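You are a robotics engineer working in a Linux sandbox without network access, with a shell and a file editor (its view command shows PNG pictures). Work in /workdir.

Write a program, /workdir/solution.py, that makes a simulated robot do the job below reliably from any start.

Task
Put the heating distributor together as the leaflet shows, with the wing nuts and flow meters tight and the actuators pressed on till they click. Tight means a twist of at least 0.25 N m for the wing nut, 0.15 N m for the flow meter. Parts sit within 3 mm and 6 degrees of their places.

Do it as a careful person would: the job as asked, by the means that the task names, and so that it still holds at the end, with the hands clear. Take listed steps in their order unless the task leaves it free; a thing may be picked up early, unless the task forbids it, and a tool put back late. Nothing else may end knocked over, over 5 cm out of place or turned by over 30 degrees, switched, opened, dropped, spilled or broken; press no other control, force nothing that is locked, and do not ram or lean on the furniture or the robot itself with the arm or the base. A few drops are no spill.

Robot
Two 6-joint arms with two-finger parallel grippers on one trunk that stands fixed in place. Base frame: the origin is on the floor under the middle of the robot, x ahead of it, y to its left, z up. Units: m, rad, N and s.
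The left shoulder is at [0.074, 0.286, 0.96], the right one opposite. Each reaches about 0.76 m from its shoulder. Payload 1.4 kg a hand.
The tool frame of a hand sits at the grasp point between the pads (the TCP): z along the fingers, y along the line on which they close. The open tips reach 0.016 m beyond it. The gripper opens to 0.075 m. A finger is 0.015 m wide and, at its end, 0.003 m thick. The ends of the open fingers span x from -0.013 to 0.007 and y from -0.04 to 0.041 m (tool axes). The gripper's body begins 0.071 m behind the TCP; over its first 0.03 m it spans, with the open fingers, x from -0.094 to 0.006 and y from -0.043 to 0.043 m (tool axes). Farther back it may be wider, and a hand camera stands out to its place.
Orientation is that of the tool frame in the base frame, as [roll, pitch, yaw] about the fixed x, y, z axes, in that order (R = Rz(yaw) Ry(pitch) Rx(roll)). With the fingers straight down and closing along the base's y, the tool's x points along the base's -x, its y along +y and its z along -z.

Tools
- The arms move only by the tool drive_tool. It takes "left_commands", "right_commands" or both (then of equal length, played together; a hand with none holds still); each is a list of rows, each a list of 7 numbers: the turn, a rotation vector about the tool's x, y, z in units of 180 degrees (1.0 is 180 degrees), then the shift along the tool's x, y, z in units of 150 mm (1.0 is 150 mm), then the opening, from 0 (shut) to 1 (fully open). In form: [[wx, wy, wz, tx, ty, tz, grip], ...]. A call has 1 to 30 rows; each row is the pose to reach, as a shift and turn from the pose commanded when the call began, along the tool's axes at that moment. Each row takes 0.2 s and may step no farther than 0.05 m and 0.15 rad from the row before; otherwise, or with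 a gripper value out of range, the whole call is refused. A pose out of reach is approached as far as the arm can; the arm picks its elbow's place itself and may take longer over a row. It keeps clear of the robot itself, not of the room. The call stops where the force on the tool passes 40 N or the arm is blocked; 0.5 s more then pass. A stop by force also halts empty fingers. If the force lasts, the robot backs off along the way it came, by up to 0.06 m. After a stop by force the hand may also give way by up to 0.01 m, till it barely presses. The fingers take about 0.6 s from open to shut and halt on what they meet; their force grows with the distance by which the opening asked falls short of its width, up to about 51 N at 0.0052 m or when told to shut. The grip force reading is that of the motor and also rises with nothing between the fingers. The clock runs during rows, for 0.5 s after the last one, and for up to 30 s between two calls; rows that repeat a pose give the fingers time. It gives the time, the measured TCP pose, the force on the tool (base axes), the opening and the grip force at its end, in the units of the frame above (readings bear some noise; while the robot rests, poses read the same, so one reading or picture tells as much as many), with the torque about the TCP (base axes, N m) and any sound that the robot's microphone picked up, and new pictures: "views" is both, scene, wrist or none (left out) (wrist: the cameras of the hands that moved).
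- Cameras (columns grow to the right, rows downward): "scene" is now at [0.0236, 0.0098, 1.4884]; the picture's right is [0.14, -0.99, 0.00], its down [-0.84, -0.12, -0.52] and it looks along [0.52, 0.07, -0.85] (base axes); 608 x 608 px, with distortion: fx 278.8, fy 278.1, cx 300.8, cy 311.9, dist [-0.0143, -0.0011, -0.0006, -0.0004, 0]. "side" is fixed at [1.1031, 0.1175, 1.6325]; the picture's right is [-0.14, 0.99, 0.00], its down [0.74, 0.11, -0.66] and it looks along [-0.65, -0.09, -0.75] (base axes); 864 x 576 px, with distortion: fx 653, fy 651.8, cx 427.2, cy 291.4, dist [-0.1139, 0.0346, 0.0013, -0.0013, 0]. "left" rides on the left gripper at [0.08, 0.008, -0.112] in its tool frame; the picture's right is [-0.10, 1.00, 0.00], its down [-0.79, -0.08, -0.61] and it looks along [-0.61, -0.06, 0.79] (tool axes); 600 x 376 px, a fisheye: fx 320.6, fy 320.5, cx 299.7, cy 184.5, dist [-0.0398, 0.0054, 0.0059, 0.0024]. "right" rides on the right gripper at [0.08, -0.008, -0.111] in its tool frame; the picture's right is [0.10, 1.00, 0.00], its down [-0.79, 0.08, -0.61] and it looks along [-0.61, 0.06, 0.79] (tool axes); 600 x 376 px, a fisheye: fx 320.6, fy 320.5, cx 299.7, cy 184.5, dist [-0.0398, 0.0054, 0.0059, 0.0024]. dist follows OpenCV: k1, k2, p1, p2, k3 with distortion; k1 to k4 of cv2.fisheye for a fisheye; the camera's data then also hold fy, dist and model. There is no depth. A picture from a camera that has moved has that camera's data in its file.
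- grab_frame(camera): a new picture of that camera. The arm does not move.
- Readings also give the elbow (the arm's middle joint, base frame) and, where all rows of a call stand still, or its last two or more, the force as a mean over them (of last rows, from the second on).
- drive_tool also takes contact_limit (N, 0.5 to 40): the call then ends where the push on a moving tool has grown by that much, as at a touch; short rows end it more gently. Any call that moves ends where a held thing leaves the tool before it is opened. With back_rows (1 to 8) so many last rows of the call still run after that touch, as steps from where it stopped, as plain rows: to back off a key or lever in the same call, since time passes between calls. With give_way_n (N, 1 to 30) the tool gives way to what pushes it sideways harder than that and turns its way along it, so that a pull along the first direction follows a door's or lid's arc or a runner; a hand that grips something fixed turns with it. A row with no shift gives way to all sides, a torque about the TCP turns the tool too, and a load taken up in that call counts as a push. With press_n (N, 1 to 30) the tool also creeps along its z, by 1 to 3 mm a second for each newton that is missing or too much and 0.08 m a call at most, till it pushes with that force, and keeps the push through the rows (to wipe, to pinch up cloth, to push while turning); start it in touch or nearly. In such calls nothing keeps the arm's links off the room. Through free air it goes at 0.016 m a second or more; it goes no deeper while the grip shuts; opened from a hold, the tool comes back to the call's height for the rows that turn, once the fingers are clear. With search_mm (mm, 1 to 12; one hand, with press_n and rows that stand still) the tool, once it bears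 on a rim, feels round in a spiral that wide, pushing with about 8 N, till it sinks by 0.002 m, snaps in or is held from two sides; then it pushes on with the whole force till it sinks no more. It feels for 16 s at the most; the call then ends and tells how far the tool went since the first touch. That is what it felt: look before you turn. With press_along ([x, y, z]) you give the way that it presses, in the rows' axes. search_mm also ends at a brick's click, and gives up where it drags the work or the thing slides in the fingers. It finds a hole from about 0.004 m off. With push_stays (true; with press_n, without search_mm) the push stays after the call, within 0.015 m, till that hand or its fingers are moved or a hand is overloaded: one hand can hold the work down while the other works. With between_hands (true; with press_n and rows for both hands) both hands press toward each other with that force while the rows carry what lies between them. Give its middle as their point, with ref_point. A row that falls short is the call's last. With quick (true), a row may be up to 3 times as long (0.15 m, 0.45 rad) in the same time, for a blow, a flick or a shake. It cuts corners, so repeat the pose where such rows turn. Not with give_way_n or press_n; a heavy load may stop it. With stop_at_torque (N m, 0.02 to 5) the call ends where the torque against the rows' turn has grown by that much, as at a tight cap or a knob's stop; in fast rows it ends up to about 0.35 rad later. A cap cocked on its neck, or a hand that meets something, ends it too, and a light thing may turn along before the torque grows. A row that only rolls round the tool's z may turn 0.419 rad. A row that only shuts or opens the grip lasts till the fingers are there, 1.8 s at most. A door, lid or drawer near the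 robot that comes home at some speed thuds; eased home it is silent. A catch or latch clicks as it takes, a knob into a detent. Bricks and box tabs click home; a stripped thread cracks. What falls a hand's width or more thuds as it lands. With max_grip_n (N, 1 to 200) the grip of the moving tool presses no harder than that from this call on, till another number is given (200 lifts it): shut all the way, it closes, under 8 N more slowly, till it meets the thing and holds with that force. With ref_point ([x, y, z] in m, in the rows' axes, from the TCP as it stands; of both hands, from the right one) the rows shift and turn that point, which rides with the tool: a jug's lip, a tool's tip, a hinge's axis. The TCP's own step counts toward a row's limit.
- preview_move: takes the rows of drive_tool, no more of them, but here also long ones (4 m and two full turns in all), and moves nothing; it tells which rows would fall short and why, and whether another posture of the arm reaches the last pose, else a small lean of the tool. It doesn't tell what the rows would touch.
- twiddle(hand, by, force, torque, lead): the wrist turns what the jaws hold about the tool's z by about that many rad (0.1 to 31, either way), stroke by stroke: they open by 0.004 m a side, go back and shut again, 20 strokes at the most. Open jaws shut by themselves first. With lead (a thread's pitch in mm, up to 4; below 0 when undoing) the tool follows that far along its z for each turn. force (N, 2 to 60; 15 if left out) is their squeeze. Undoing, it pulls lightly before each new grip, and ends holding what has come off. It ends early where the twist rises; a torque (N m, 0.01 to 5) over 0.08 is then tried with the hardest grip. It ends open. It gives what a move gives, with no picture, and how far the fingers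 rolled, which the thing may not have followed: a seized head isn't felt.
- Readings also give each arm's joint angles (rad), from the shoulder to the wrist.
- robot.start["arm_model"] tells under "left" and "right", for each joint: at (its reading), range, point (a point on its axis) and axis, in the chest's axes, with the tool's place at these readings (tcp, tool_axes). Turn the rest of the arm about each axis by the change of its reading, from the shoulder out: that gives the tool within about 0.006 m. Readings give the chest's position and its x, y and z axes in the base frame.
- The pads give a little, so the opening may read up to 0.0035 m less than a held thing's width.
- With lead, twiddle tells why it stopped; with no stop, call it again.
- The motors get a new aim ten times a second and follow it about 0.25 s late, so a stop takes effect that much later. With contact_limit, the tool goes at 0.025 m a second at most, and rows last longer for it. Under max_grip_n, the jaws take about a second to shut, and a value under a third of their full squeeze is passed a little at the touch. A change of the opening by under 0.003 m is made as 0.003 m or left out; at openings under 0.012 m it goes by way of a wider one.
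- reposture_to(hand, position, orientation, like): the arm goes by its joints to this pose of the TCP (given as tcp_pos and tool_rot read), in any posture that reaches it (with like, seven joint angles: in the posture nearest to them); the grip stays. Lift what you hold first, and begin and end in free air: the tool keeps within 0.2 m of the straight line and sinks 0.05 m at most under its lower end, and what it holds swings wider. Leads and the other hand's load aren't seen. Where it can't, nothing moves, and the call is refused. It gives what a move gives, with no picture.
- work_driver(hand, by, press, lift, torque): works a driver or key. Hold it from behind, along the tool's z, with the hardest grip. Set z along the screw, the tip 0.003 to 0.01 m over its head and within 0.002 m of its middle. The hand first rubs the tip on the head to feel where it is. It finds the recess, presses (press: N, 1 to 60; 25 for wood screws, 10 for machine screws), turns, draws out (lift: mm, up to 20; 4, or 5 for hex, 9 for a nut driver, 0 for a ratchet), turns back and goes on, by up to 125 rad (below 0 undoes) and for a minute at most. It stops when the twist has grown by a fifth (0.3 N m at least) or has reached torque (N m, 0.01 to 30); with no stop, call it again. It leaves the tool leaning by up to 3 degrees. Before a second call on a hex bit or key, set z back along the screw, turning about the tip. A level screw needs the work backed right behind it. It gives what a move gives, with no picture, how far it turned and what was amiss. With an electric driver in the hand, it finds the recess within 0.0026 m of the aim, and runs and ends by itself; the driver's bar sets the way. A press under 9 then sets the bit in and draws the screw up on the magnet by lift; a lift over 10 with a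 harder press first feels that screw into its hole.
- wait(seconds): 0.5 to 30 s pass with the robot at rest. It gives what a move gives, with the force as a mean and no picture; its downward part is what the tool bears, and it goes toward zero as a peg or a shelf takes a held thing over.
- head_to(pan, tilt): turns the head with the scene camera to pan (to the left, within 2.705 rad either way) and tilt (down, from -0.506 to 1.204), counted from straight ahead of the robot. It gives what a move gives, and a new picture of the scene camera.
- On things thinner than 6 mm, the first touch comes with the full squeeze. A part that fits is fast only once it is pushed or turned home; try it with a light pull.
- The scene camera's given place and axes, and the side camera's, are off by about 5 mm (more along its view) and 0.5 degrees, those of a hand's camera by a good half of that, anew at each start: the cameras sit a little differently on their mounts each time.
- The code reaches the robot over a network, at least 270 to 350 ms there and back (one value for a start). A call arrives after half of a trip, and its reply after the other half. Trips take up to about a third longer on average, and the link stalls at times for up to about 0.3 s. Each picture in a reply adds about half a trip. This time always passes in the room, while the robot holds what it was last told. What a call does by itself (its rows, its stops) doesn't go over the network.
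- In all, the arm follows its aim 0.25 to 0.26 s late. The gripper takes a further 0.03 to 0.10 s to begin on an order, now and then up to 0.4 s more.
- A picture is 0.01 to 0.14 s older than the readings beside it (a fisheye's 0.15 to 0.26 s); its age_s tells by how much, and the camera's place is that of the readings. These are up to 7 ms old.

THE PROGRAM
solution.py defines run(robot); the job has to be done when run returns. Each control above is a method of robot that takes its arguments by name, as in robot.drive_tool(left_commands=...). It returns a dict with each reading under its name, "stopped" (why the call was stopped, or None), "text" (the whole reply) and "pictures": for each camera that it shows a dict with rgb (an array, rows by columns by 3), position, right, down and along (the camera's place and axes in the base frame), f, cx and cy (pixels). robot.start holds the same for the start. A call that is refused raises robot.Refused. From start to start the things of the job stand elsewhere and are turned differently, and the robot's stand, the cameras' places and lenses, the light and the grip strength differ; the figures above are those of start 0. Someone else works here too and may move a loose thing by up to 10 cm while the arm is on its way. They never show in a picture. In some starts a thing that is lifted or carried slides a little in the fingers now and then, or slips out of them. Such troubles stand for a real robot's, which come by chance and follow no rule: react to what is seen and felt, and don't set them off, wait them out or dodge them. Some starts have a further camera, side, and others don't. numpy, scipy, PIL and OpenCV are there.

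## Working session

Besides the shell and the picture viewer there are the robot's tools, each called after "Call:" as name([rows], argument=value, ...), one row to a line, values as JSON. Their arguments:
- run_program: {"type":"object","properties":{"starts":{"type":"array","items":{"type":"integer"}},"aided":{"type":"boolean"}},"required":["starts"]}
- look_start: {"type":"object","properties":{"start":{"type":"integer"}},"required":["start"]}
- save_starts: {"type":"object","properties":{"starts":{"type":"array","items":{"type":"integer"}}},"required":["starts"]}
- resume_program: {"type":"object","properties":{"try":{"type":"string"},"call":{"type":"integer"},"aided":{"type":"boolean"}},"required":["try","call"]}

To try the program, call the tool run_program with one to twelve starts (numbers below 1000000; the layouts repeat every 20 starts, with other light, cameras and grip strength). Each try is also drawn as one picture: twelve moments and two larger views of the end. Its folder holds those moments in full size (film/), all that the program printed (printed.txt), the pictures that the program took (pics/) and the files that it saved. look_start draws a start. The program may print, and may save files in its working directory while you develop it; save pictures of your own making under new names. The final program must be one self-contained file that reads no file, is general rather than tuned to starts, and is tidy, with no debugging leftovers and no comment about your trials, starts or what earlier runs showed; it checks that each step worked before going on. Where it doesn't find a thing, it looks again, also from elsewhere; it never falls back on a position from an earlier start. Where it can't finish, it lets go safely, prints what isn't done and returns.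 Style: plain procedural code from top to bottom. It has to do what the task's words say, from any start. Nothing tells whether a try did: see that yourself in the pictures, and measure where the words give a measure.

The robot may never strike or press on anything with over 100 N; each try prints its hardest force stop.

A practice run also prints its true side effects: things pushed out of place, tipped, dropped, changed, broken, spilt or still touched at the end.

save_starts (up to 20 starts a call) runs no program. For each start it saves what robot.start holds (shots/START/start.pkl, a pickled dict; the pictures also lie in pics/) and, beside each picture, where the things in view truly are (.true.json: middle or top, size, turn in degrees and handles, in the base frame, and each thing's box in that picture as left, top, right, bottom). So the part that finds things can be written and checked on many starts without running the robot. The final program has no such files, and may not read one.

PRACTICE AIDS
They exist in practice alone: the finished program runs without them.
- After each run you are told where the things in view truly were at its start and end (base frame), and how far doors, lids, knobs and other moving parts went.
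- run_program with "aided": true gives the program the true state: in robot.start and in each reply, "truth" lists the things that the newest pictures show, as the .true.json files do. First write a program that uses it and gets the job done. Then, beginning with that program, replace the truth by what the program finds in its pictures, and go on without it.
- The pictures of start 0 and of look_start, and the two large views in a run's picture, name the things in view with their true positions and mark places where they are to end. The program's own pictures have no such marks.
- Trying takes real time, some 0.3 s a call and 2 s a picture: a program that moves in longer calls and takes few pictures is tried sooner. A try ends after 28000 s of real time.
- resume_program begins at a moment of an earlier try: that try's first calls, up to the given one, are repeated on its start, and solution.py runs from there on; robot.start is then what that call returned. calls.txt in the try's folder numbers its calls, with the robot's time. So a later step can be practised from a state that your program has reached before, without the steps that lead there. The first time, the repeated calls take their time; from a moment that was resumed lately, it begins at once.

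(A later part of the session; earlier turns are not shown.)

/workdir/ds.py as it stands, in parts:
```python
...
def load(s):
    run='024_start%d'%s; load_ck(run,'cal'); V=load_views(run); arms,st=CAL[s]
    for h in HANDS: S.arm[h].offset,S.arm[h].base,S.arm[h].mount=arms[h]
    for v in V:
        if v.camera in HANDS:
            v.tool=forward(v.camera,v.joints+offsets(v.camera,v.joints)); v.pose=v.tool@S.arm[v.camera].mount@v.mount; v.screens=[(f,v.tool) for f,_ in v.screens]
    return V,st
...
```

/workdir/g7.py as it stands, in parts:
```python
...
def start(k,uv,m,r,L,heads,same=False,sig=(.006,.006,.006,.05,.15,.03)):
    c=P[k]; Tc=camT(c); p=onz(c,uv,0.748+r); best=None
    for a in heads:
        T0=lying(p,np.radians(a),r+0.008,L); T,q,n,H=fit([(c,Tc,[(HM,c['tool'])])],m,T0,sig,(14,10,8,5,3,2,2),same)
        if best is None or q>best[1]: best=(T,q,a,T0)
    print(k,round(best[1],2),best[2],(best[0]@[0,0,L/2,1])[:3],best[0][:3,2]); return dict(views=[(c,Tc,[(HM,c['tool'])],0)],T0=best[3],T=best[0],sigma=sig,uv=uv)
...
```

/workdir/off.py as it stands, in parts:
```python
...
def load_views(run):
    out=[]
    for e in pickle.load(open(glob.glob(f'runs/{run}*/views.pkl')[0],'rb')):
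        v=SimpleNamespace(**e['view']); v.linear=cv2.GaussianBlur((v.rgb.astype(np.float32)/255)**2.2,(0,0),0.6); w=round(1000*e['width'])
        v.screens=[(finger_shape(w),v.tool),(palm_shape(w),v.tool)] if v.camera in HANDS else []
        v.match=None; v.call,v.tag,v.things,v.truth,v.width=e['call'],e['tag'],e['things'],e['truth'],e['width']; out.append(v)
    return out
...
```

```bash
cd /workdir && cat src/p8_screw.py src/p9_job.py src/dev.py exp.py build.py off.py pl.py sv.py rl.sh sub.py
```

```text
# ---------------------------------------------------------------- screwing

# For each kind: height of the fingertips on the part, opening for the way back, and the thread's pitch.
THREADS = {'nut': (0.003, 0.056, 0.00125), 'meter': (0.018, 0.036, 0.00125)}


def grip_at(point, azimuth, tilt):
    """Tool pose with the fingertips on both sides of a point on an upright part's axis."""
    beyond = 0.007 * np.sin(tilt) - 0.006 * np.cos(tilt) ** 2
    return tip_grasp(point + beyond * spin(2, azimuth)[:, 0], pointing(azimuth, tilt), 0, 0).tool


def plan_stroke(thing, points, width):
    """The hand, tilt and range of azimuths of the widest free sweep round an upright part."""
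    options, step = [], np.radians(5)
    for hand, tilt in itertools.product(HANDS, np.radians([0, 8, 16, 24, 32, 40, 46, 52, 58, 64])):
        azimuths = bearing(hand, points[0]) + step * np.arange(-24, 25)
        qs = solve_many(hand, np.array([[grip_at(point, azimuth, tilt) for point in points] for azimuth in azimuths]))
        run = 0
        for azimuth, pair, margin in zip(azimuths, qs, slack(hand, qs).min(1)):
            run = run + 1 if margin > 0.1 and all(arm_gap(hand, q, width, [thing]) > 0.001 for q in pair) else 0
            sweep = min((run - 1) * step, 3.3)
            options.append((sweep - 0.5 * tilt - 0.01 * abs(azimuth - sweep / 2 - azimuths[24]), hand, tilt, azimuth, sweep))
    return max(options)[1:]


def swing(hand, point, tilt, first, last, width, sink=0.0, **options):
    """Set the jaws, then carry the hand round an upright part. Gives the azimuth that it has reached."""
    steps = np.linspace(0, 1, int(abs(last - first) / 0.11) + 2)[1:]
    path = [solve_many(hand, grip_at(point - Z * sink * k, first + (last - first) * k, tilt)) for k in steps]
    follow(hand, path, width, free=width > 0, **options)
    return last + wrapped(heading(tool_pose(hand)[:3, 1]) - np.pi / 2 - last, 2 * np.pi)


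def wrapped(angle, period):
    return (angle + period / 2) % period - period / 2


def screw(thing, depth, grip=25, torque=0.45, most=40, stop=-1):
    """Turn a part that sits on its thread, `depth` above its seat, until it is tight."""
    stand, (height, width, pitch) = things_of('stand')[0], THREADS[thing.kind]

    def point():
        return apply(stand.pose @ thing.place, Z * (height + max(0, depth)))

    hand, tilt, first, sweep = plan_stroke(thing, [point(), point() - Z * depth], width)
    say('stroke plan', hand, deg(tilt), deg(first - bearing(hand, point())), deg(sweep))
    travel(hand, solve_many(hand, backed(grip_at(point(), first, tilt), 0.04)), width=width)
    wings, azimuth = heading((stand.pose @ thing.place)[:3, 0]), None
    for stroke in range(most):
        start, end = first, first - sweep
        if thing.kind == 'nut':
            start = min(first, first - 0.65 + wrapped(wings - first + 0.65, np.pi / 2))
            end = max(end, first - 0.05 - np.pi / 2 * max(1, int((sweep + 0.1) / (np.pi / 2))))
        if azimuth is None:
            shift(hand, backed(grip_at(point(), start, tilt), 0.04), 0.02)
            locate_stand(look(hand))
        else:
            swing(hand, point(), tilt, azimuth, start, width)
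        goal = grip_at(point(), start, tilt)
        e0 = mm((inverse(goal) @ tool_pose(hand))[:3, 3])
        settle(hand, goal, 0.01 * Z, Z, 0.0025, (0.0025, 0.06))
        set_jaws(hand, 0, grip)
        held, start = opening(hand), start + wrapped(heading(tool_pose(hand)[:3, 1]) - np.pi / 2 - start, 2 * np.pi)
        e1 = mm((inverse(goal) @ tool_pose(hand))[:3, 3])
        azimuth = swing(hand, point(), tilt, start, end, 0, pitch * (start - end) / (2 * np.pi), push=1, stop_at_torque=torque)
        wings, depth = wings - (start - azimuth), depth - pitch * (start - azimuth) / (2 * np.pi)
        reading, after = S.reply[hand + '_wrist_torque'], opening(hand)
        e2 = mm((inverse(grip_at(point(), azimuth, tilt)) @ tool_pose(hand))[:3, 3])
        snap(look(hand), 'stroke')
        say('STROKE', stroke, e0, e1, e2, held, after, 'by', deg(start - azimuth), 'short', deg(azimuth - end), 'wings', deg(wings % np.pi), 'depth', mm(depth), reading[2], near(thing))
        if azimuth - end > 0.1 and depth < 0.002 or depth < stop:
            break
    S.cur = hand, tilt, azimuth, point()
    return hand
# ---------------------------------------------------------------- the job

# For each kind, in the leaflet's order: its seats on the stand, how far above them it enters, its leading point,
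# and into how many equal turns its symmetry is split.
SEATS = {'red bar': ([(0, 0.055, 0.067)], 0.02, 0, 1), 'blue bar': ([(0, -0.055, 0.067)], 0.02, 0, 1),
         'strap': ([(x, 0, 0.0735) for x in (-0.105, 0.105)], 0.0205, 0.012, 2),
         'nut': ([(x, 0, 0.0895) for x in (-0.105, 0.105)], 0.0165, 0, 24),
         'meter': ([(x, 0.055, 0.084) for x in (-0.05, 0, 0.05)], 0.011, 0, 24),
         'actuator': ([(x, -0.055, 0.084) for x in (-0.05, 0, 0.05)], 0.011, 0, 24)}
HOPS = np.array([(0, 0, 0), (0, 1.5, 0), (0, -1.5, 0), (1.5, 0, 0), (-1.5, 0, 0), (0, 3, 0), (0, -3, 0)]) / 1000


def open_seats(kind):
    """For each seat not yet taken, the poses that a part may have in it."""
    seats, _, _, count = SEATS[kind]
    taken = [thing.place[:3, 3] for thing in things_of(kind) if thing.place is not None]
    return [[pose(seat, spin(2, 2 * np.pi * k / count)) for k in range(count)]
            for seat in seats if all(np.linalg.norm(other[:2] - seat[:2]) > 0.02 for other in taken)]


def fetch(kind):
    """Take up the part of a kind that is easiest to fit. Gives the hand and the seat."""
    stand, loose = things_of('stand')[0], [thing for thing in things_of(kind) if thing.place is None]
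    for _ in range(4):
        for thing in loose:
            if thing.seen == 1 and not inspect(thing):
                find_again(thing)
        goals = [stand.pose @ lifted(seat, SEATS[kind][1] * (kind in SMALL)) for seats in open_seats(kind) for seat in seats]
        plans = [(plan_carry(thing, goals), thing) for thing in loose]
        plan, thing = min(plans, key=lambda pair: pair[0].cost if pair[0] else np.inf)
        if plan is None:
            raise Setback('there is no way to take the ' + kind)
        say('plan', kind, plan.hand, plan.steps, plan.skew, plan.grasp.width, deg(np.arccos(-(plan.goal @ plan.grasp.tool)[2, 2])), 'cam', (plan.goal @ plan.grasp.tool)[2, 0] > 0, plan.goal[:3, 3], round(plan.cost, 1))
        pick(plan, thing)
        if plan.steps == 1:
            return plan.hand, lifted(inverse(stand.pose) @ plan.goal, -SEATS[kind][1] * (kind in SMALL))
        lay(plan.hand, plan.goal)
        loose = [thing]
    raise Setback('the %s does not come to hand' % kind)


def enter(hand, seat):
    """Bring the load over its seat and feel it in."""
    thing, stand = S.arm[hand].load, things_of('stand')[0]
    entry, tip = lifted(seat, SEATS[thing.kind][1]), Z * SEATS[thing.kind][2]
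    travel(hand, solve_many(hand, lifted(stand.pose @ entry, 0.018) @ inverse(S.arm[hand].hold)))
    for hop in HOPS:
        hover(hand, pose(hop) @ entry, tip, 0.001 if thing.kind in BARS else 0.0005)
        inside = lower(hand, height_over(hand, entry, tip) + 0.008, 8 if thing.kind in BARS else 2)
        check(hand, thing, 'down')
        if inside:
            return
        nod(hand, 0.005 - height_over(hand, entry, tip))
    raise Setback('the %s does not go into its seat' % thing.kind)


def set_down(hand, seat):
    thing, tip = S.arm[hand].load, Z * SEATS[S.arm[hand].load.kind][2]
    shift(hand, lifted(tool_pose(hand), -height_over(hand, seat, tip) - 0.002), 0.004, free=False)
    lower(hand, height_over(hand, seat, tip) + 0.002, 6 if thing.kind in BARS else 0)
    release(hand)
    thing.place = seat
    view = look(hand)
    locate_stand(view)
    snap(view, 'placed')
    say('placed', near(thing))


def recover():
    """After a setback: put down what is still held, and take the hands out of the way."""
    for hand in HANDS:
        arm = S.arm[hand]
        if arm.load is None and arm.width < 0.003:
            shift(hand, lifted(tool_pose(hand), 0.03))


def fit_part(kind):
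    for _ in range(6):
        try:
            hand, seat = fetch(kind)
            if kind in SMALL:
                return experiment(hand, seat)
            enter(hand, seat)
            set_down(hand, seat)
            return
        except Setback as trouble:
            say('SETBACK', trouble)
            if any(arm.load for arm in S.arm.values()):
                raise
            recover()
    raise Setback('the %s could not be fitted' % kind)


# ======================================================== development aids
import pickle, base64, zlib, time, sys, traceback
np.set_printoptions(precision=4,suppress=True,linewidth=170)
LOGF=None
def say(*a):
    global LOGF
    if LOGF is None: LOGF=open('log.txt','w')
    print('[%d t%.0f]'%(CALLS[0],S.reply['time']),*a,file=LOGF); LOGF.flush()
CALLS=[0]; VIEWS=[]
class Spy:
    def __init__(s,r): s.r=r; s.start=r.start; s.Refused=r.Refused
    def __getattr__(s,n):
        def f(**k):
            out=getattr(s.r,n)(**k); CALLS[0]+=1
            if n=='grab_frame':
                S.reply['truth']=out.get('truth')

            if out.get('stopped') or 'out of reach' in out.get('text','') or n in('twiddle',) or 'search_mm' in k or any(w in out.get('text','') for w in('sound','click','crack','thud','heard','microphone')):
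                say('   >>',n,{a:b for a,b in k.items() if 'commands' not in a},out.get('stopped'),'|',' / '.join(l for l in out['text'].split('\n') if not l.startswith(('left','right','chest','head','time','truth','stopped')))[:600])
            return out
        return f
def mm(v): return (np.array(v)*1000).round(1)
def deg(v): return np.degrees(v).round(1)
def err(a,b):
    return '%s mm %s deg'%(mm(b[:3,3]-a[:3,3]),deg(Rotation.from_matrix(b[:3,:3]@a[:3,:3].T).as_rotvec()))
def force(h): return S.reply.get(h+'_mean force',S.reply[h+'_ft_force']),S.reply[h+'_wrist_torque']
def draw(view,scene,scale=1.0,others=None):
    im=cv2.resize(view.rgb[:,:,::-1],None,fx=scale,fy=scale,interpolation=cv2.INTER_CUBIC)
    for k,(m,T) in enumerate(scene):
        e=outline(view,m,T,view.screens+[s for j,s in enumerate(scene) if j!=k])[0]
        for u,v in pixels(view,apply(T,e[:,:3])).reshape(-1,2):
            cv2.circle(im,(int(((u+.5)*scale-.5)*16),int(((v+.5)*scale-.5)*16)),9,(0,255,0),-1,cv2.LINE_AA,4)
    return im
def snap(view,tag):
    VIEWS.append(dict(call=CALLS[0],tag=tag,view={k:v for k,v in vars(view).items() if k not in('linear','screens','match')},width=opening(view.camera) if view.camera in HANDS else 0,
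        things=[(t.kind,t.pose.copy()) for t in S.things if t.kind in SHAPES],truth=S.reply.get('truth')))
def checkpoint(name):
    keep={k:v for k,v in vars(S).items() if k not in('robot','reply','things','arm')}
    keep['things']=[{k:v for k,v in vars(t).items() if k!='shape'} for t in S.things]
    keep['arm']={h:SimpleNamespace(**{**vars(a),'load':None if a.load is None else S.things.index(a.load)}) for h,a in S.arm.items()}
    for k in('table','clutter'): keep[k]=keep[k].clip(-.1,.1).astype(np.float16)
    pickle.dump((CALLS[0],keep),open('ck_%s.pkl'%name,'wb')); say('checkpoint',name)
def unpack(raw):
    CALLS[0],keep=pickle.loads(raw); S.balance={}; vars(S).update(keep); S.things=[]
    for k in('table','clutter'):
        if k in keep: setattr(S,k,keep[k].astype(float))
    for t in keep['things']:
        t=t if isinstance(t,dict) else vars(t)
        if t['kind'] in SHAPES: vars(add_thing(t['kind'],t['pose'])).update({k:v for k,v in t.items() if k!='shape'})
    for a in S.arm.values():
        a.base=getattr(a,'base',pose(getattr(a,'shift',np.zeros(3)))); a.load=None if a.load is None else S.things[a.load]
def restore(robot,blob):
    unpack(zlib.decompress(base64.b64decode(blob))); S.robot=robot; S.reply=robot.start
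NAMES={'distributor stand':'stand','red flow bar':'red bar','blue return bar':'blue bar','clamp strap':'strap','wing nut':'nut','flow meter':'meter','valve actuator':'actuator','meter holder':'holder','bar rest':'rest'}
def truth(kind=None):
    T=S.reply.get('truth') or []
    return [(t['name'],t['centre'],t['yaw'],t['tilt']) for t in T if kind is None or NAMES.get(t['name'])==kind]
def run(robot):
    robot=Spy(robot)
    try:
        if RESUME: restore(robot,RESUME)
        else: begin(robot)
        main()
    except Exception:
        say(traceback.format_exc()); print(traceback.format_exc()[-600:])
    finally:
        pickle.dump(VIEWS,open('views.pkl','wb'))
_follow=follow
def follow(hand,path,width=None,free=True,**o):
    q0=joints(hand); r=_follow(hand,path,width,free,**o)
    if VERB[0]: say('    follow',len(path),'want',mm(path[-1]-q0),'miss',mm(joints(hand)-path[-1]),err(forward(hand,path[-1]),tool_pose(hand)),force(hand)[0])
    return r
VERB=[1]
def near(thing):
    t=min(truth(thing.kind),key=lambda t:np.linalg.norm(np.array(t[1])-middle(thing)),default=None)
    return t and t[1:]
def check(h,thing,tag):
    view=look(h); locate_load(view); locate_stand(view); snap(view,tag); say(tag,mm((inverse(things_of('stand')[0].pose)@thing.pose)[:3,3]),'tilt',deg(thing.pose[:2,2]),near(thing),truth('stand') and truth('stand')[0][1:3])
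VERB[0]=0
def experiment(h,seat):
    th=S.arm[h].load; st=things_of('stand')[0]; entry=lifted(seat,SEATS[th.kind][1]); tip=np.zeros(3)
    travel(h, solve_many(h, lifted(st.pose @ entry, 0.018) @ inverse(S.arm[h].hold)))
    for hop in HOPS:
        say('LAND',mm(hover(h,pose(hop)@entry,tip,.0004)))
        ok=lower(h,height_over(h,entry,tip)+.005,0 if th.kind=='nut' else 2); check(h,th,'down')
        if ok: break
        nod(h, 0.005 - height_over(h, entry, tip))
    if th.kind=='actuator':
        set_jaws(h,0,200)
        for F in (3,6,10,14,18,22,26,30):
            follow(h,[joints(h)]*4,free=False,push=F); look(h); say('PRESS',F,mm(height_over(h,entry,tip)),force(h),near(th),list(S.reply.keys())[-6:] if F==3 else '')
        follow(h,[joints(h)]*3,free=False)
        T=tool_pose(h); follow(h,[joints(h)]*3,free=False,push=-3); look(h); say('pull',err(T,tool_pose(h)),near(th)); release(h); th.place=seat
        snap(look(h),'rel'); return
    release(h)
    v=look(h); say('released',near(th)); snap(v,'rel')
    th.place=pose(seat[:3,3],spin(2,np.radians(near(th)[1])-heading(st.pose[:3,0]))); th.pose=st.pose@th.place
    if th.kind=='nut':
        h=screw(th,.008,stop=.0009)
        _,tilt,az,p=S.cur
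        swing(h,p,tilt,az,az+np.pi,.056); az+=np.pi; set_jaws(h,0,200); az=swing(h,p,tilt,az,az-np.pi,0)
        swing(h,p,tilt,az,az+np.pi,.056); az+=np.pi; set_jaws(h,0,200)
        for k in range(1,22):
            a=swing(h,p,tilt,az-.14*(k-1),az-.14*k,0); look(h); say('MORE',k,deg(az-a),force(h)[1],opening(h),near(th))
            if force(h)[1][2]>2 or opening(h)<.005: break
        follow(h,[joints(h)]*2,free=False)
    else:
        h=screw(th,.005,most=16)
    set_jaws(h,THREADS[th.kind][1]); shift(h,backed(tool_pose(h),.04))
def main():
    if not RESUME: get_bearings(); checkpoint('cal')
    for kind in ('red bar','blue bar','strap'):
        while open_seats(kind): fit_part(kind)
    for kind in ('nut','meter','actuator'):
        try: fit_part(kind)
        except Setback as e: say('FAIL',e)
"""build.py EXPFILE [RUN CHECKPOINT]: development build of solution.py"""
import sys,glob,base64,zlib,pickle
src=''.join(open(f).read() for f in sorted(glob.glob('src/p*.py')))+open('src/dev.py').read()
blob=''
if len(sys.argv)>2:
    f=glob.glob(f'runs/{sys.argv[2]}*/ck_{sys.argv[3]}.pkl')[0]; raw=open(f,'rb').read()
    blob=base64.b64encode(zlib.compress(raw)).decode(); print(f,'call',pickle.loads(raw)[0])
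open('solution.py','w').write(src+'RESUME=%r\n'%blob+open(sys.argv[1]).read())
"""offline helpers: import * gives the program's namespace plus stored views"""
import glob,pickle
exec(''.join(open(f).read() for f in sorted(glob.glob('src/p*.py')))+open('src/dev.py').read())
S.balance={}
def load_ck(run,name): unpack(open(glob.glob(f'runs/{run}*/ck_{name}.pkl')[0],'rb').read())
def load_views(run):
    out=[]
    for e in pickle.load(open(glob.glob(f'runs/{run}*/views.pkl')[0],'rb')):
        v=SimpleNamespace(**e['view']); v.linear=cv2.GaussianBlur((v.rgb.astype(np.float32)/255)**2.2,(0,0),0.6); w=round(1000*e['width'])
        v.screens=[(finger_shape(w),v.tool),(palm_shape(w),v.tool)] if v.camera in HANDS else []
        v.match=None; v.call,v.tag,v.things,v.truth,v.width=e['call'],e['tag'],e['things'],e['truth'],e['width']; out.append(v)
    return out
def grid(ims,cols,f='v/a.png'):
    H=max(i.shape[0] for i in ims); W=max(i.shape[1] for i in ims)
    ims=[cv2.copyMakeBorder(i,0,H-i.shape[0],0,W-i.shape[1],0) for i in ims]
    while len(ims)%cols: ims.append(ims[0]*0)
    cv2.imwrite(f,np.vstack([np.hstack(ims[i:i+cols]) for i in range(0,len(ims),cols)]))
def label(im,t): return cv2.putText(np.ascontiguousarray(im),str(t),(3,14),0,.5,(0,255,255))
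from off import *
import json
exec(open('e1.py').read())
def tr(s):
    th={}
    for f in sorted(glob.glob(f'shots/{s}/pics/*.true.json')):
        for t in json.load(open(f))['things']: th[(t['name'],tuple(t['centre']))]=t
    return list(th.values())
def world(s):
    S.things=[]; S.arm={h:SimpleNamespace(offset=np.zeros(6),load=None,width=.075) for h in HANDS}; S.random=np.random.default_rng(0); world_from(tr(s))
def turns(p,n): return [pose(p,spin(2,2*np.pi*k/n)) for k in range(n)]
def jobs():
    yield 'red bar',[turns((0,.055,.067),1)]
    yield 'blue bar',[turns((0,-.055,.067),1)]
    yield 'strap',[turns((x,0,.072),2) for x in(-.105,.105)]
    yield 'nut',[turns((x,0,.104),24) for x in(-.105,.105)]
    yield 'meter',[turns((x,.055,.092),24) for x in(-.05,0,.05)]
    yield 'actuator',[turns((x,-.055,.086),24) for x in(-.05,0,.05)]
def why(s,th,goals):
    def cnt(P,w):
        ik=ok=0; best=-1
        for h in HANDS:
            for g in grasps(th.kind):
                for Q in P:
                    T=Q@g.tool
                    if min(slack(h,solve_many(h,T)),slack(h,solve_many(h,lifted(T,.035))))>.08:
                        ik+=1; r=room_for(h,g,th,Q,g.width+w); ok+=r>-.001; best=max(best,r)
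        return ik,int(ok),round(best*1000,1)
    c=middle(th); h=min(HANDS,key=lambda h:radius(h,c)); ax=th.pose[:3,2 if th.kind in SMALL else 1 if th.kind=='strap' else 0]
    print('   why',s,th.kind,c[:2],h,'r%.2f'%radius(h,c),'rel %.0f'%(((deg(heading(ax)-bearing(h,c)))+180)%360-180),'start',cnt([th.pose],.018),'goal',cnt(goals,.005),'r%.2f'%min(radius(h,goals[0][:3,3]) for h in HANDS),len(free_spots(th)))
if __name__=='__main__':
  for s in map(int,sys.argv[1:]):
    world(s); st=things_of('stand')[0]; row=[]; t0=time.time()
    for kind,places in jobs():
        places.sort(key=lambda p:-min(radius(h,(st.pose@p[0])[:3,3]) for h in HANDS))
        for th,pl in zip(things_of(kind),places):
            goals=[st.pose@p for p in pl]; txt=''
            for i in range(4):
                p=plan_carry(th,goals)
                if p is None: txt+='X'; why(s,th,goals); th.pose=goals[0]; break
                tl=(p.goal@p.grasp.tool)[2,2]
                txt+=p.hand[0]+('~' if p.skew else '')+('E' if p.grasp.cost==1.5 else '')+('B' if p.grasp.width==.027 else ''); th.pose=p.goal
                if p.steps==1: txt+='%.0f'%np.degrees(np.arccos(-tl)); break
            row.append(kind[0]+':'+txt)
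    print(s,' '.join(row),'%.0fs'%(time.time()-t0),flush=True)
"""sv.py RUN cols scale [tags/indices]: stored views with the models drawn in"""
from off import *
V=load_views(sys.argv[1]); cols=int(sys.argv[2]); sc=float(sys.argv[3]); sel=sys.argv[4:]
crop=None
if sel and sel[0].startswith('crop='): crop=[int(int(a)*sc) for a in sel[0][5:].split(',')]; sel=sel[1:]
plain='plain' in sel; sel=[a for a in sel if a!='plain']
ims=[]
for i,v in enumerate(V):
    if sel and v.tag not in sel and 'c%d'%v.call not in sel and str(i) not in sel: continue
    im=draw(v,[] if plain else [(SHAPES[k],P) for k,P in v.things],sc)
    if crop: im=im[crop[1]:crop[3],crop[0]:crop[2]]
    ims.append(label(im,'%d c%d %s'%(i,v.call,v.tag)))
grid(ims,cols); print(len(V),len(ims))
#!/bin/sh
# rl.sh RUN [from-call]: condensed log
cut -c1-${3:-190} /workdir/runs/$1*/log.txt | sed 's/deg \[.*//; s/np.float64//g' | awk -v n=${2:-0} '{c=substr($1,2)+0; if(c>=n || substr($1,1,1)!="[") print}' | grep -v -e '] load' -e '] stand' -e '] hover' -e '] rim' -e '] LAND'
def sub(f,a,b,n=1):
    f='src/'+f if f[0]=='p' and not f.startswith('pl') else f
    s=open(f).read(); assert s.count(a)>=1,(f,a); assert n is None or s.count(a)==n,(f,a,s.count(a)); open(f,'w').write(s.replace(a,b))
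```

View /workdir/v/a.png

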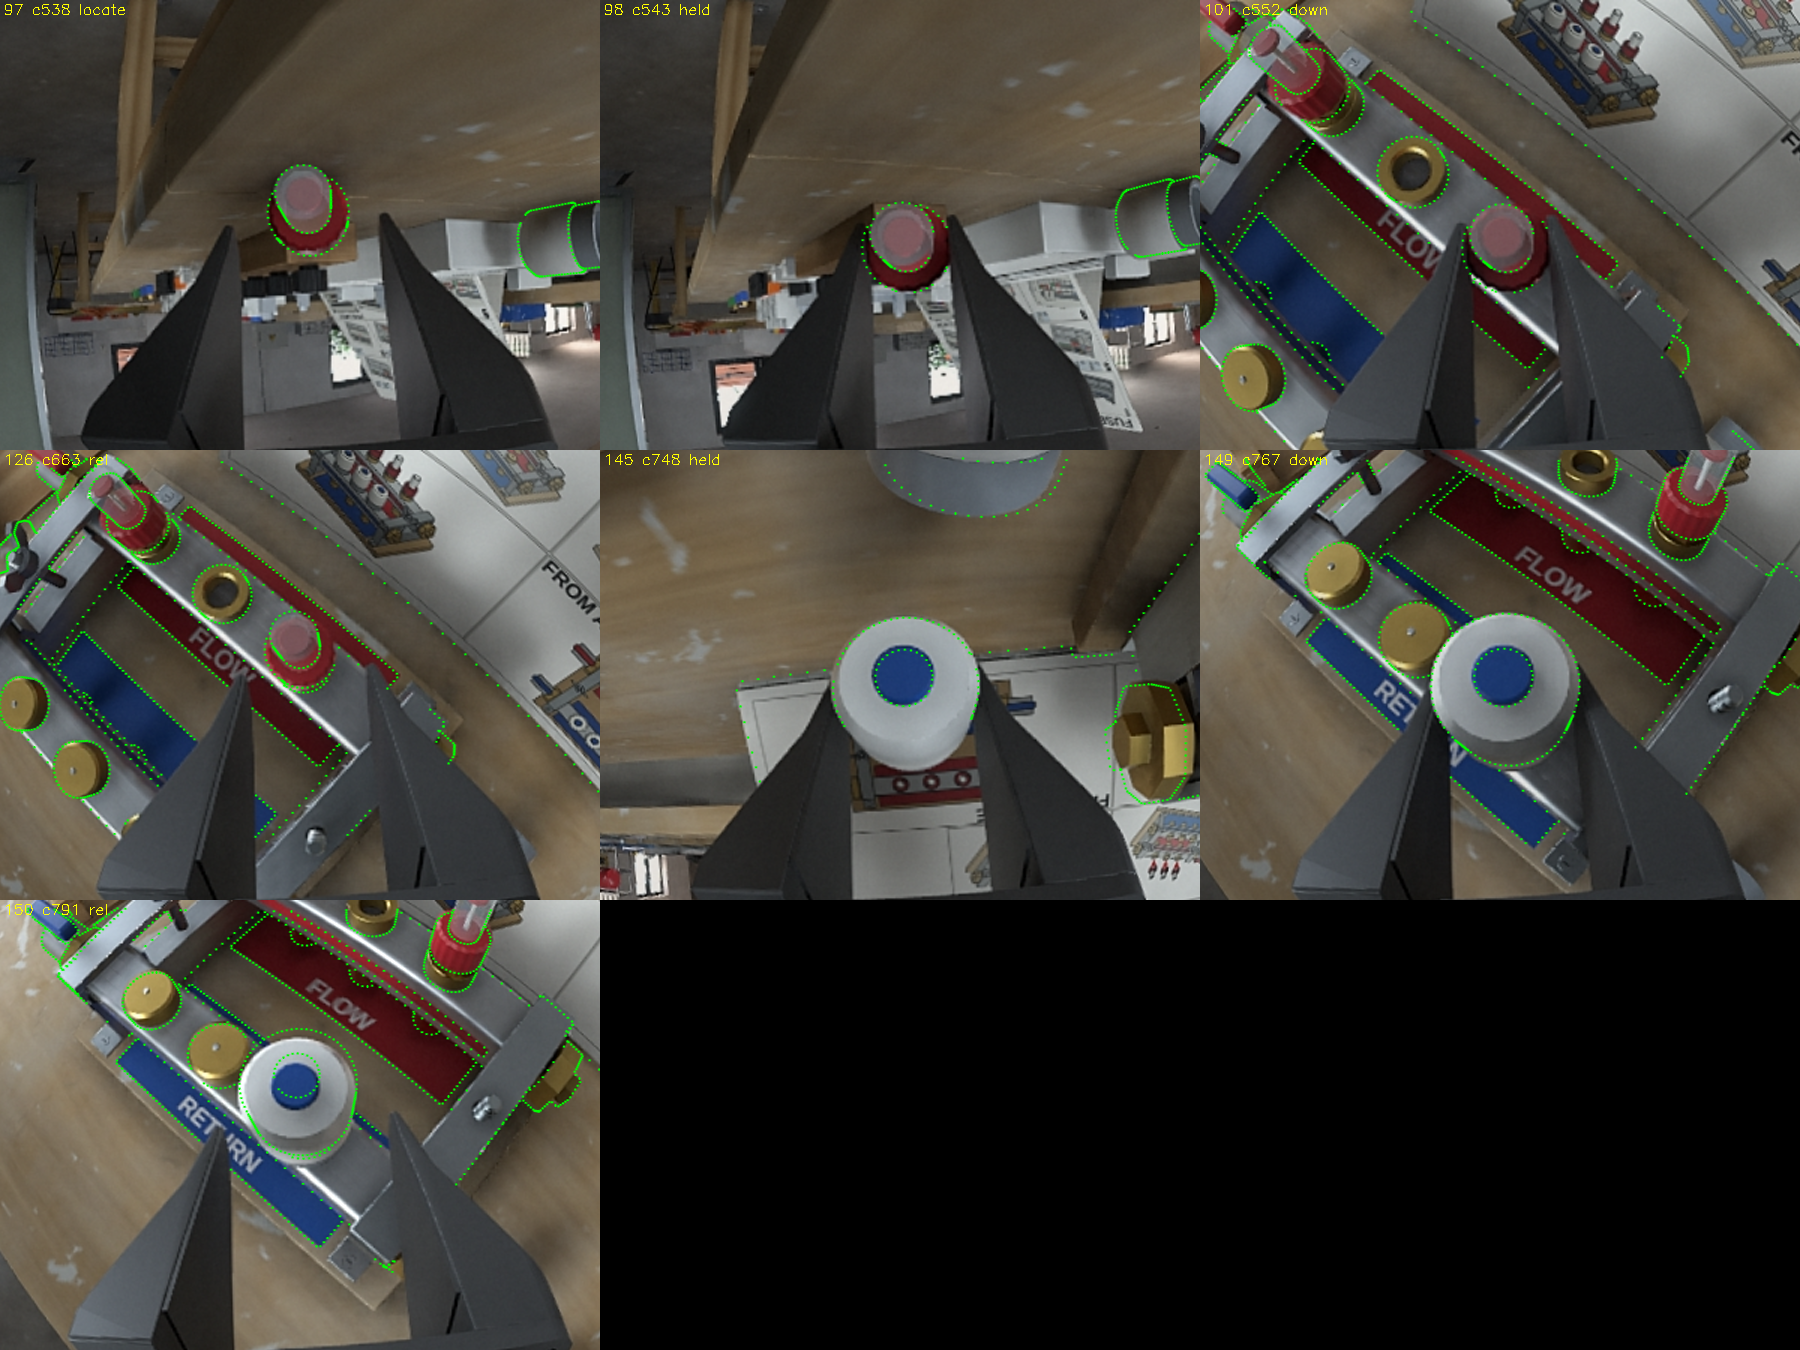

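```bash
cd /workdir && ls runs | tail -5 && ls runs/040*/ && tail -40 runs/040*/log.txt | cut -c1-260; tail -5 runs/040*/calls.txt | cut -c1-600; cat runs/040*/printed.txt | tail
```

```text
036_start13
037_start13
038_start13
039_start13
040_start13
calls.txt
film
film.png
log.txt
pics
printed.txt
solution.py
views.pkl
[696 t1498] STROKE 6 [0.1 0.1 0.2] [-0.8  1.7  0.4] [ 3.1 -1.  -0.8] 0.0249 0.0249 by 149.4 short 1.1 wings 116.9 depth 1.4 0.09 ([0.572, 0.162, 0.857], -58.0, 0)
[700 t1514] STROKE 7 [ 0.5 -0.2 -1. ] [-0.7  0.9 -1.7] [-5.2 -0.9  3.8] 0.0249 0.0249 by 148.8 short 1.6 wings 148.1 depth 0.9 0.42 ([0.571, 0.162, 0.857], -112.0, 0)
[704 t1531] STROKE 8 [ 1.6  0.5 -0.5] [-0.4  1.4 -0.6] [-7.6 -1.3  6.6] 0.0249 0.0237 by 150.3 short -0.1 wings 177.8 depth 0.3 0.27 ([0.571, 0.162, 0.857], -112.0, 0)
[708 t1553] STROKE 9 [-0.5  1.1  0.4] [-1.8  1.3  0.1] [-9.3 -0.5  8.1] 0.0249 0.0228 by 150.9 short -0.4 wings 26.8 depth -0.2 0.16 ([0.571, 0.162, 0.857], -112.0, 0)
[712 t1571] STROKE 10 [-1.6 -1.  -0.2] [-2.7  1.3  0. ] [-4.2 -1.5  3.7] 0.0249 0.0249 by 148.8 short 1.7 wings 58.0 depth -0.7 0.47 ([0.571, 0.162, 0.857], -112.0, 0)
[716 t1587] STROKE 11 [-0.1 -1.3  0. ] [-1.2  1.5 -0.1] [-5.3 -1.4  5.2] 0.0249 0.0249 by 149.4 short 1.0 wings 88.6 depth -1.2 0.26 ([0.571, 0.162, 0.857], -112.0, 0)
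[720 t1606] STROKE 12 [-0.7 -0.7 -0.2] [-1.5  1.5 -0.2] [-0.6 -1.6  1.1] 0.0249 0.0252 by 148.8 short 1.8 wings 119.8 depth -1.7 0.49 ([0.571, 0.162, 0.857], -112.0, 0)
[724 t1622] STROKE 13 [0.2 0.5 0.1] [-0.8  1.7 -0.6] [-1.8 -1.3  2.6] 0.0249 0.0252 by 148.5 short 1.9 wings 151.3 depth -2.3 0.47 ([0.571, 0.162, 0.857], -112.0, 0)
[728 t1640] STROKE 14 [-0.6 -0.6 -0.3] [-1.6  1.7  0.1] [-8.9 -1.7  7.9] 0.0249 0.0228 by 150.7 short -0.2 wings 0.5 depth -2.8 0.24 ([0.571, 0.162, 0.857], -112.0, 0)
[732 t1659] STROKE 15 [0.2 0.6 0.2] [-0.6  1.5 -0.2] [-1.7 -1.3  3. ] 0.0249 0.0252 by 148.7 short 1.9 wings 31.8 depth -3.3 0.55 ([0.571, 0.162, 0.857], -112.0, 0)
[734 t1664] plan actuator left 1 0.0 0.04 50.1 cam True [0.4632 0.1534 0.8359] 4.1
[737 t1674] track actuator 0.78 0.64 102 [ 1.8 -0.5 -0.2] mm [-0.   0.4 -1.7] deg
[740 t1679] track actuator 0.78 0.54 77 [2.2 0.  0.2] mm [-0.1  0.5 -2. ] deg
[745 t1688] at grasp [ 0.4  0.4 -0.7] mm [-0.4 -0.1  0.1] deg
[746 t1690] closed 0.039 36.2 ([-0.8, 0.7, -0.5], [0.01, -0.06, -0.07])
[748 t1692] load 0.68 78 [1.4 0.  0.1] mm [0.1 0.  0.1] deg [0.3 0.1 0.4 8.8 7.7 8.3]
[751 t1702] load 0.41 53 [ 1.8  1.8 -0.7] mm [-0.1  2.9  0.2] deg [ 0.3  0.2  0.6  9.7 16.3  9.5]
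[751 t1702] stand 0.8 530 [0.4 2.1 1.9] mm [ 0.5 -0.4  0.1] deg [0.2 0.1 0.2 2.1 2.4 1.2]
[751 t1702] hover [-0.8  1.9 -7.2] mm [-0.8  0.6  0.2] deg ([0.462, 0.15, 0.874], -132.0, 2)
[761 t1717] load 0.54 67 [ 0.8 -0.1 -0.7] mm [-0.   0.9 -0. ] deg [ 0.3  0.1  0.5  9.6 16.2  9.4]
[761 t1717] stand 0.82 524 [0.1 0.4 0.8] mm [ 0. -0. -0.] deg [0.2 0.1 0.2 2.  2.1 1.1]
[761 t1717] hover [-0.1 -0.  -2.8] mm [-0.5  0.7 -0.3] deg ([0.461, 0.153, 0.869], -132.0, 3)
[763 t1719] load 0.55 62 [-0.2  0.2 -0.2] mm [-0.  -0.1  0. ] deg [ 0.3  0.1  0.6  9.7 16.8  9.4]
[763 t1719] stand 0.8 515 [0.6 0.2 0.4] mm [ 0.  -0.1  0. ] deg [0.2 0.1 0.2 2.  2.2 1.1]
[763 t1719] hover [ 0.2  1.1 -0.2] mm [ 0.5 -0.3  0.1] deg ([0.461, 0.152, 0.866], -132.0, 4)
[764 t1721] LAND [-0.2 -0.3  0. ]
[765 t1723]   lower 0.0 3.5 [-2.2, 3.0, 1.6]
[766 t1725]   lower 2.0 -0.4 [-1.2, 0.9, 0.8]
[767 t1725] load 0.52 68 [ 0.3 -0.4  0. ] mm [-0.  -0.2 -0.1] deg [ 0.2  0.1  0.5  9.6 16.4  9.4]
[767 t1725] stand 0.79 515 [-1.4 -0.3 -1.8] mm [-0.1  0.3 -0. ] deg [0.2 0.1 0.2 1.9 2.1 1.1]
[767 t1725] down [ 47.9 -53.5  91.3] tilt [-0.2 -1.7] ([0.462, 0.156, 0.857], -132.0, 3) ([0.513, 0.208, 0.793], -86.0)
[770 t1730] PRESS 3 -3.4 ([-0.2, 0.9, 0.2], [0.11, -0.07, 0.01]) ([0.462, 0.156, 0.856], -132.0, 3) ["left joints allow a turn about the tool's z of", 'chest position', 'chest axes', 'head pan, tilt', 'truth', 'pictures']
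[772 t1732] PRESS 6 -8.1 ([-0.5, 1.8, 2.5], [0.08, -0.07, -0.02]) ([0.462, 0.156, 0.853], -132.0, 4) 
[774 t1735] PRESS 10 -11.0 ([0.0, 0.4, 5.6], [0.18, -0.14, 0.0]) ([0.462, 0.156, 0.852], -132.0, 4) 
[776 t1738] PRESS 14 -12.1 ([0.2, 1.4, 9.8], [0.27, -0.23, -0.02]) ([0.462, 0.157, 0.852], -132.0, 4) 
[778 t1740] PRESS 18 -13.3 ([-0.6, 2.7, 14.6], [0.31, -0.21, -0.02]) ([0.462, 0.157, 0.852], -132.0, 4) 
[780 t1743] PRESS 22 -14.5 ([0.3, -1.0, 19.0], [0.36, -0.26, 0.03]) ([0.462, 0.157, 0.852], -132.0, 4) 
[782 t1746] PRESS 26 -15.9 ([-1.1, 1.6, 22.9], [0.3, -0.3, 0.02]) ([0.462, 0.157, 0.852], -131.0, 4) 
[784 t1750] PRESS 30 -17.8 ([-1.5, 1.9, 26.0], [0.35, -0.33, 0.03]) ([0.463, 0.157, 0.852], -131.0, 4) 
[787 t1755] pull [0.6 0.4 1.9] mm [ 0.3 -0.3  0.1] deg ([0.463, 0.157, 0.853], -132.0, 4)
787 1754.9 s grab_frame
788 1756.4 s drive_tool
789 1758.0 s drive_tool
790 1760.3 s drive_tool
791 1760.7 s grab_frame
```

```bash
cd /workdir && python3 -c "
import json,glob
for f in sorted(glob.glob('shots/13/pics/*.true.json'))[:4]:
    d=json.load(open(f)); print(f,d.keys())
    for t in d['things']:
        if any(k in t['name'] for k in('actuator','place','stand','meter','wing')): print({k:v for k,v in t.items() if k!='box'})
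    break
"; python3 -c "
import pickle
d=pickle.load(open('shots/13/start.pkl','rb')); print(d['text'][:3000]); print(list(d.keys()))"; ls start0/pics
```

```text
shots/13/pics/000_left.true.json dict_keys(['time_s', 'things'])
{'name': 'distributor stand', 'centre': [0.513, 0.208, 0.793], 'size': [0.27, 0.196, 0.106], 'yaw': -86.0, 'tilt': 0, 'foot_top_z': [0.74, 0.846]}
{'name': 'wing nut', 'centre': [0.346, -0.008, 0.748], 'size': [0.042, 0.017, 0.022], 'yaw': 133.0, 'tilt': 90, 'foot_top_z': [0.74, 0.757]}
{'name': 'wing nut', 'centre': [0.288, -0.12, 0.748], 'size': [0.042, 0.017, 0.022], 'yaw': 139.0, 'tilt': 90, 'foot_top_z': [0.74, 0.757]}
{'name': 'flow meter', 'centre': [0.602, -0.189, 0.753], 'size': [0.026, 0.026, 0.064], 'yaw': -52.0, 'tilt': 90, 'foot_top_z': [0.74, 0.766]}
{'name': 'valve actuator', 'centre': [0.471, -0.303, 0.76], 'size': [0.04, 0.04, 0.053], 'yaw': 84.0, 'tilt': 90, 'foot_top_z': [0.74, 0.78]}
{'name': 'flow meter', 'centre': [0.277, 0.101, 0.753], 'size': [0.026, 0.026, 0.064], 'yaw': 142.0, 'tilt': 90, 'foot_top_z': [0.74, 0.766]}
{'name': 'valve actuator', 'centre': [0.569, 0.002, 0.76], 'size': [0.04, 0.04, 0.053], 'yaw': 1.0, 'tilt': 90, 'foot_top_z': [0.74, 0.78]}
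{'name': 'flow meter', 'centre': [0.572, -0.261, 0.753], 'size': [0.026, 0.026, 0.064], 'yaw': 148.0, 'tilt': 90, 'foot_top_z': [0.74, 0.766]}
{'name': 'valve actuator', 'centre': [0.466, 0.021, 0.76], 'size': [0.04, 0.04, 0.053], 'yaw': -3.0, 'tilt': 90, 'foot_top_z': [0.74, 0.78]}
time: 0.0
left_tcp_pos: [0.3485, 0.3214, 0.9651]
left_tool_rot: [3.135, 0.002, 3.123]
left_ft_force: [-0.7, -0.2, 0.2]
left_wrist_torque: [0.02, -0.02, 0.01]
left_opening: 0.075
left_grasp_force: 0.1
left_joint angles: [-0.058, 0.232, 0.0, 1.625, 1.283, 1.578, -0.079]
left_elbow: [0.1411, 0.3048, 1.217]
right_tcp_pos: [0.2987, -0.3982, 0.9612]
right_tool_rot: [-3.138, -0.021, 3.134]
right_ft_force: [1.1, -0.2, -0.6]
right_wrist_torque: [0.03, 0.01, -0.02]
right_opening: 0.075
right_grasp_force: 0.1
right_joint angles: [-0.33, 0.124, 0.0, 1.772, 1.264, 1.58, -0.323]
right_elbow: [0.1099, -0.3171, 1.2221]
chest position: [0.0002, 0.0002, 0.9598]
chest axes: [[1.0, 0.0, 0.0], [0.0, 1.0, 0.0], [0.0, 0.0, 1.0]]
head pan, tilt: [0.094, 0.96]
['stopped', 'text', 'time', 'left_tcp_pos', 'left_tool_rot', 'left_ft_force', 'left_wrist_torque', 'left_opening', 'left_grasp_force', 'left_joint angles', 'left_elbow', 'right_tcp_pos', 'right_tool_rot', 'right_ft_force', 'right_wrist_torque', 'right_opening', 'right_grasp_force', 'right_joint angles', 'right_elbow', 'chest position', 'chest axes', 'head pan, tilt', 'pictures', 'arm_model']
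000_left.json
000_left.png
000_right.json
000_right.png
000_scene.json
000_scene.png
000_side.json
000_side.png
```

View /workdir/start0/pics/000_side.png

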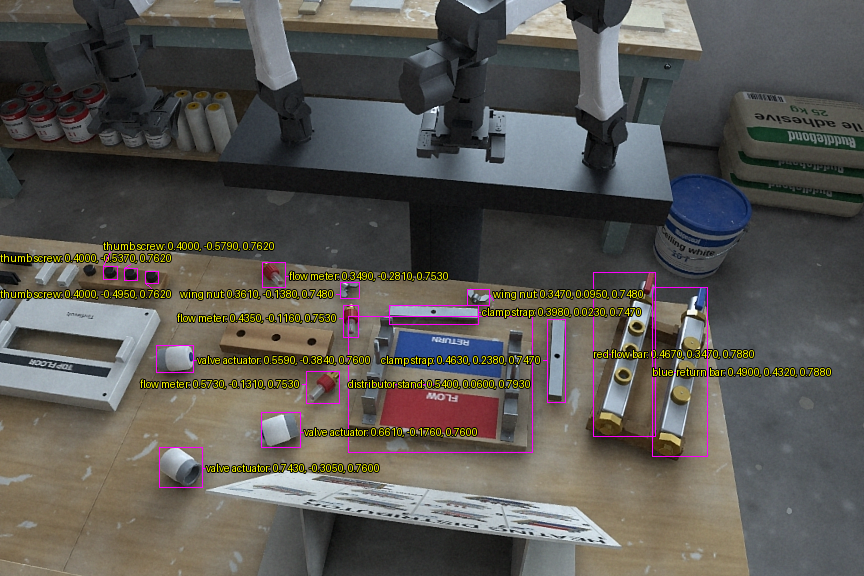

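```bash
cd /workdir && python3 -c "
from off import *
V=load_views('040')
for v in V[-4:]:
    print(v.call,v.tag,[(t['name'],t['centre'],t['yaw'],t['tilt'],t.get('foot_top_z')) for t in v.truth if 'actu' in t['name'] or 'blue' in t['name'] or 'stand' in t['name']])
"; cat runs/040*/printed.txt | tail -20; ls runs/040*/film
```

```text
761 hover [('distributor stand', [0.513, 0.208, 0.793], -86.0, 0, [0.74, 0.846]), ('blue return bar', [0.457, 0.222, 0.804], -86.0, 0, [0.766, 0.842]), ('valve actuator', [0.471, -0.303, 0.76], 84.0, 90, [0.74, 0.78]), ('valve actuator', [0.461, 0.153, 0.869], -132.0, 3, [0.841, 0.897]), ('valve actuator', [0.466, 0.021, 0.76], -3.0, 90, [0.74, 0.78])]
763 hover [('distributor stand', [0.513, 0.208, 0.793], -86.0, 0, [0.74, 0.846]), ('blue return bar', [0.457, 0.222, 0.804], -86.0, 0, [0.766, 0.842]), ('valve actuator', [0.471, -0.303, 0.76], 84.0, 90, [0.74, 0.78]), ('valve actuator', [0.461, 0.152, 0.866], -132.0, 4, [0.838, 0.894]), ('valve actuator', [0.466, 0.021, 0.76], -3.0, 90, [0.74, 0.78])]
767 down [('distributor stand', [0.513, 0.208, 0.793], -86.0, 0, [0.74, 0.846]), ('blue return bar', [0.457, 0.222, 0.804], -86.0, 0, [0.766, 0.842]), ('valve actuator', [0.471, -0.303, 0.76], 84.0, 90, [0.74, 0.78]), ('valve actuator', [0.462, 0.156, 0.857], -132.0, 3, [0.83, 0.885]), ('valve actuator', [0.466, 0.021, 0.76], -3.0, 90, [0.74, 0.78])]
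791 rel [('distributor stand', [0.513, 0.208, 0.793], -86.0, 0, [0.74, 0.846]), ('blue return bar', [0.457, 0.222, 0.804], -86.0, 0, [0.766, 0.842]), ('valve actuator', [0.471, -0.303, 0.76], 84.0, 90, [0.74, 0.78]), ('valve actuator', [0.461, 0.155, 0.852], -131.0, 0, [0.825, 0.878]), ('valve actuator', [0.466, 0.021, 0.76], -3.0, 90, [0.74, 0.78])]
00_171s.png
01_217s.png
02_277s.png
03_347s.png
04_431s.png
05_536s.png
06_636s.png
07_799s.png
08_983s.png
09_1210s.png
10_1489s.png
11_1761s.png
```

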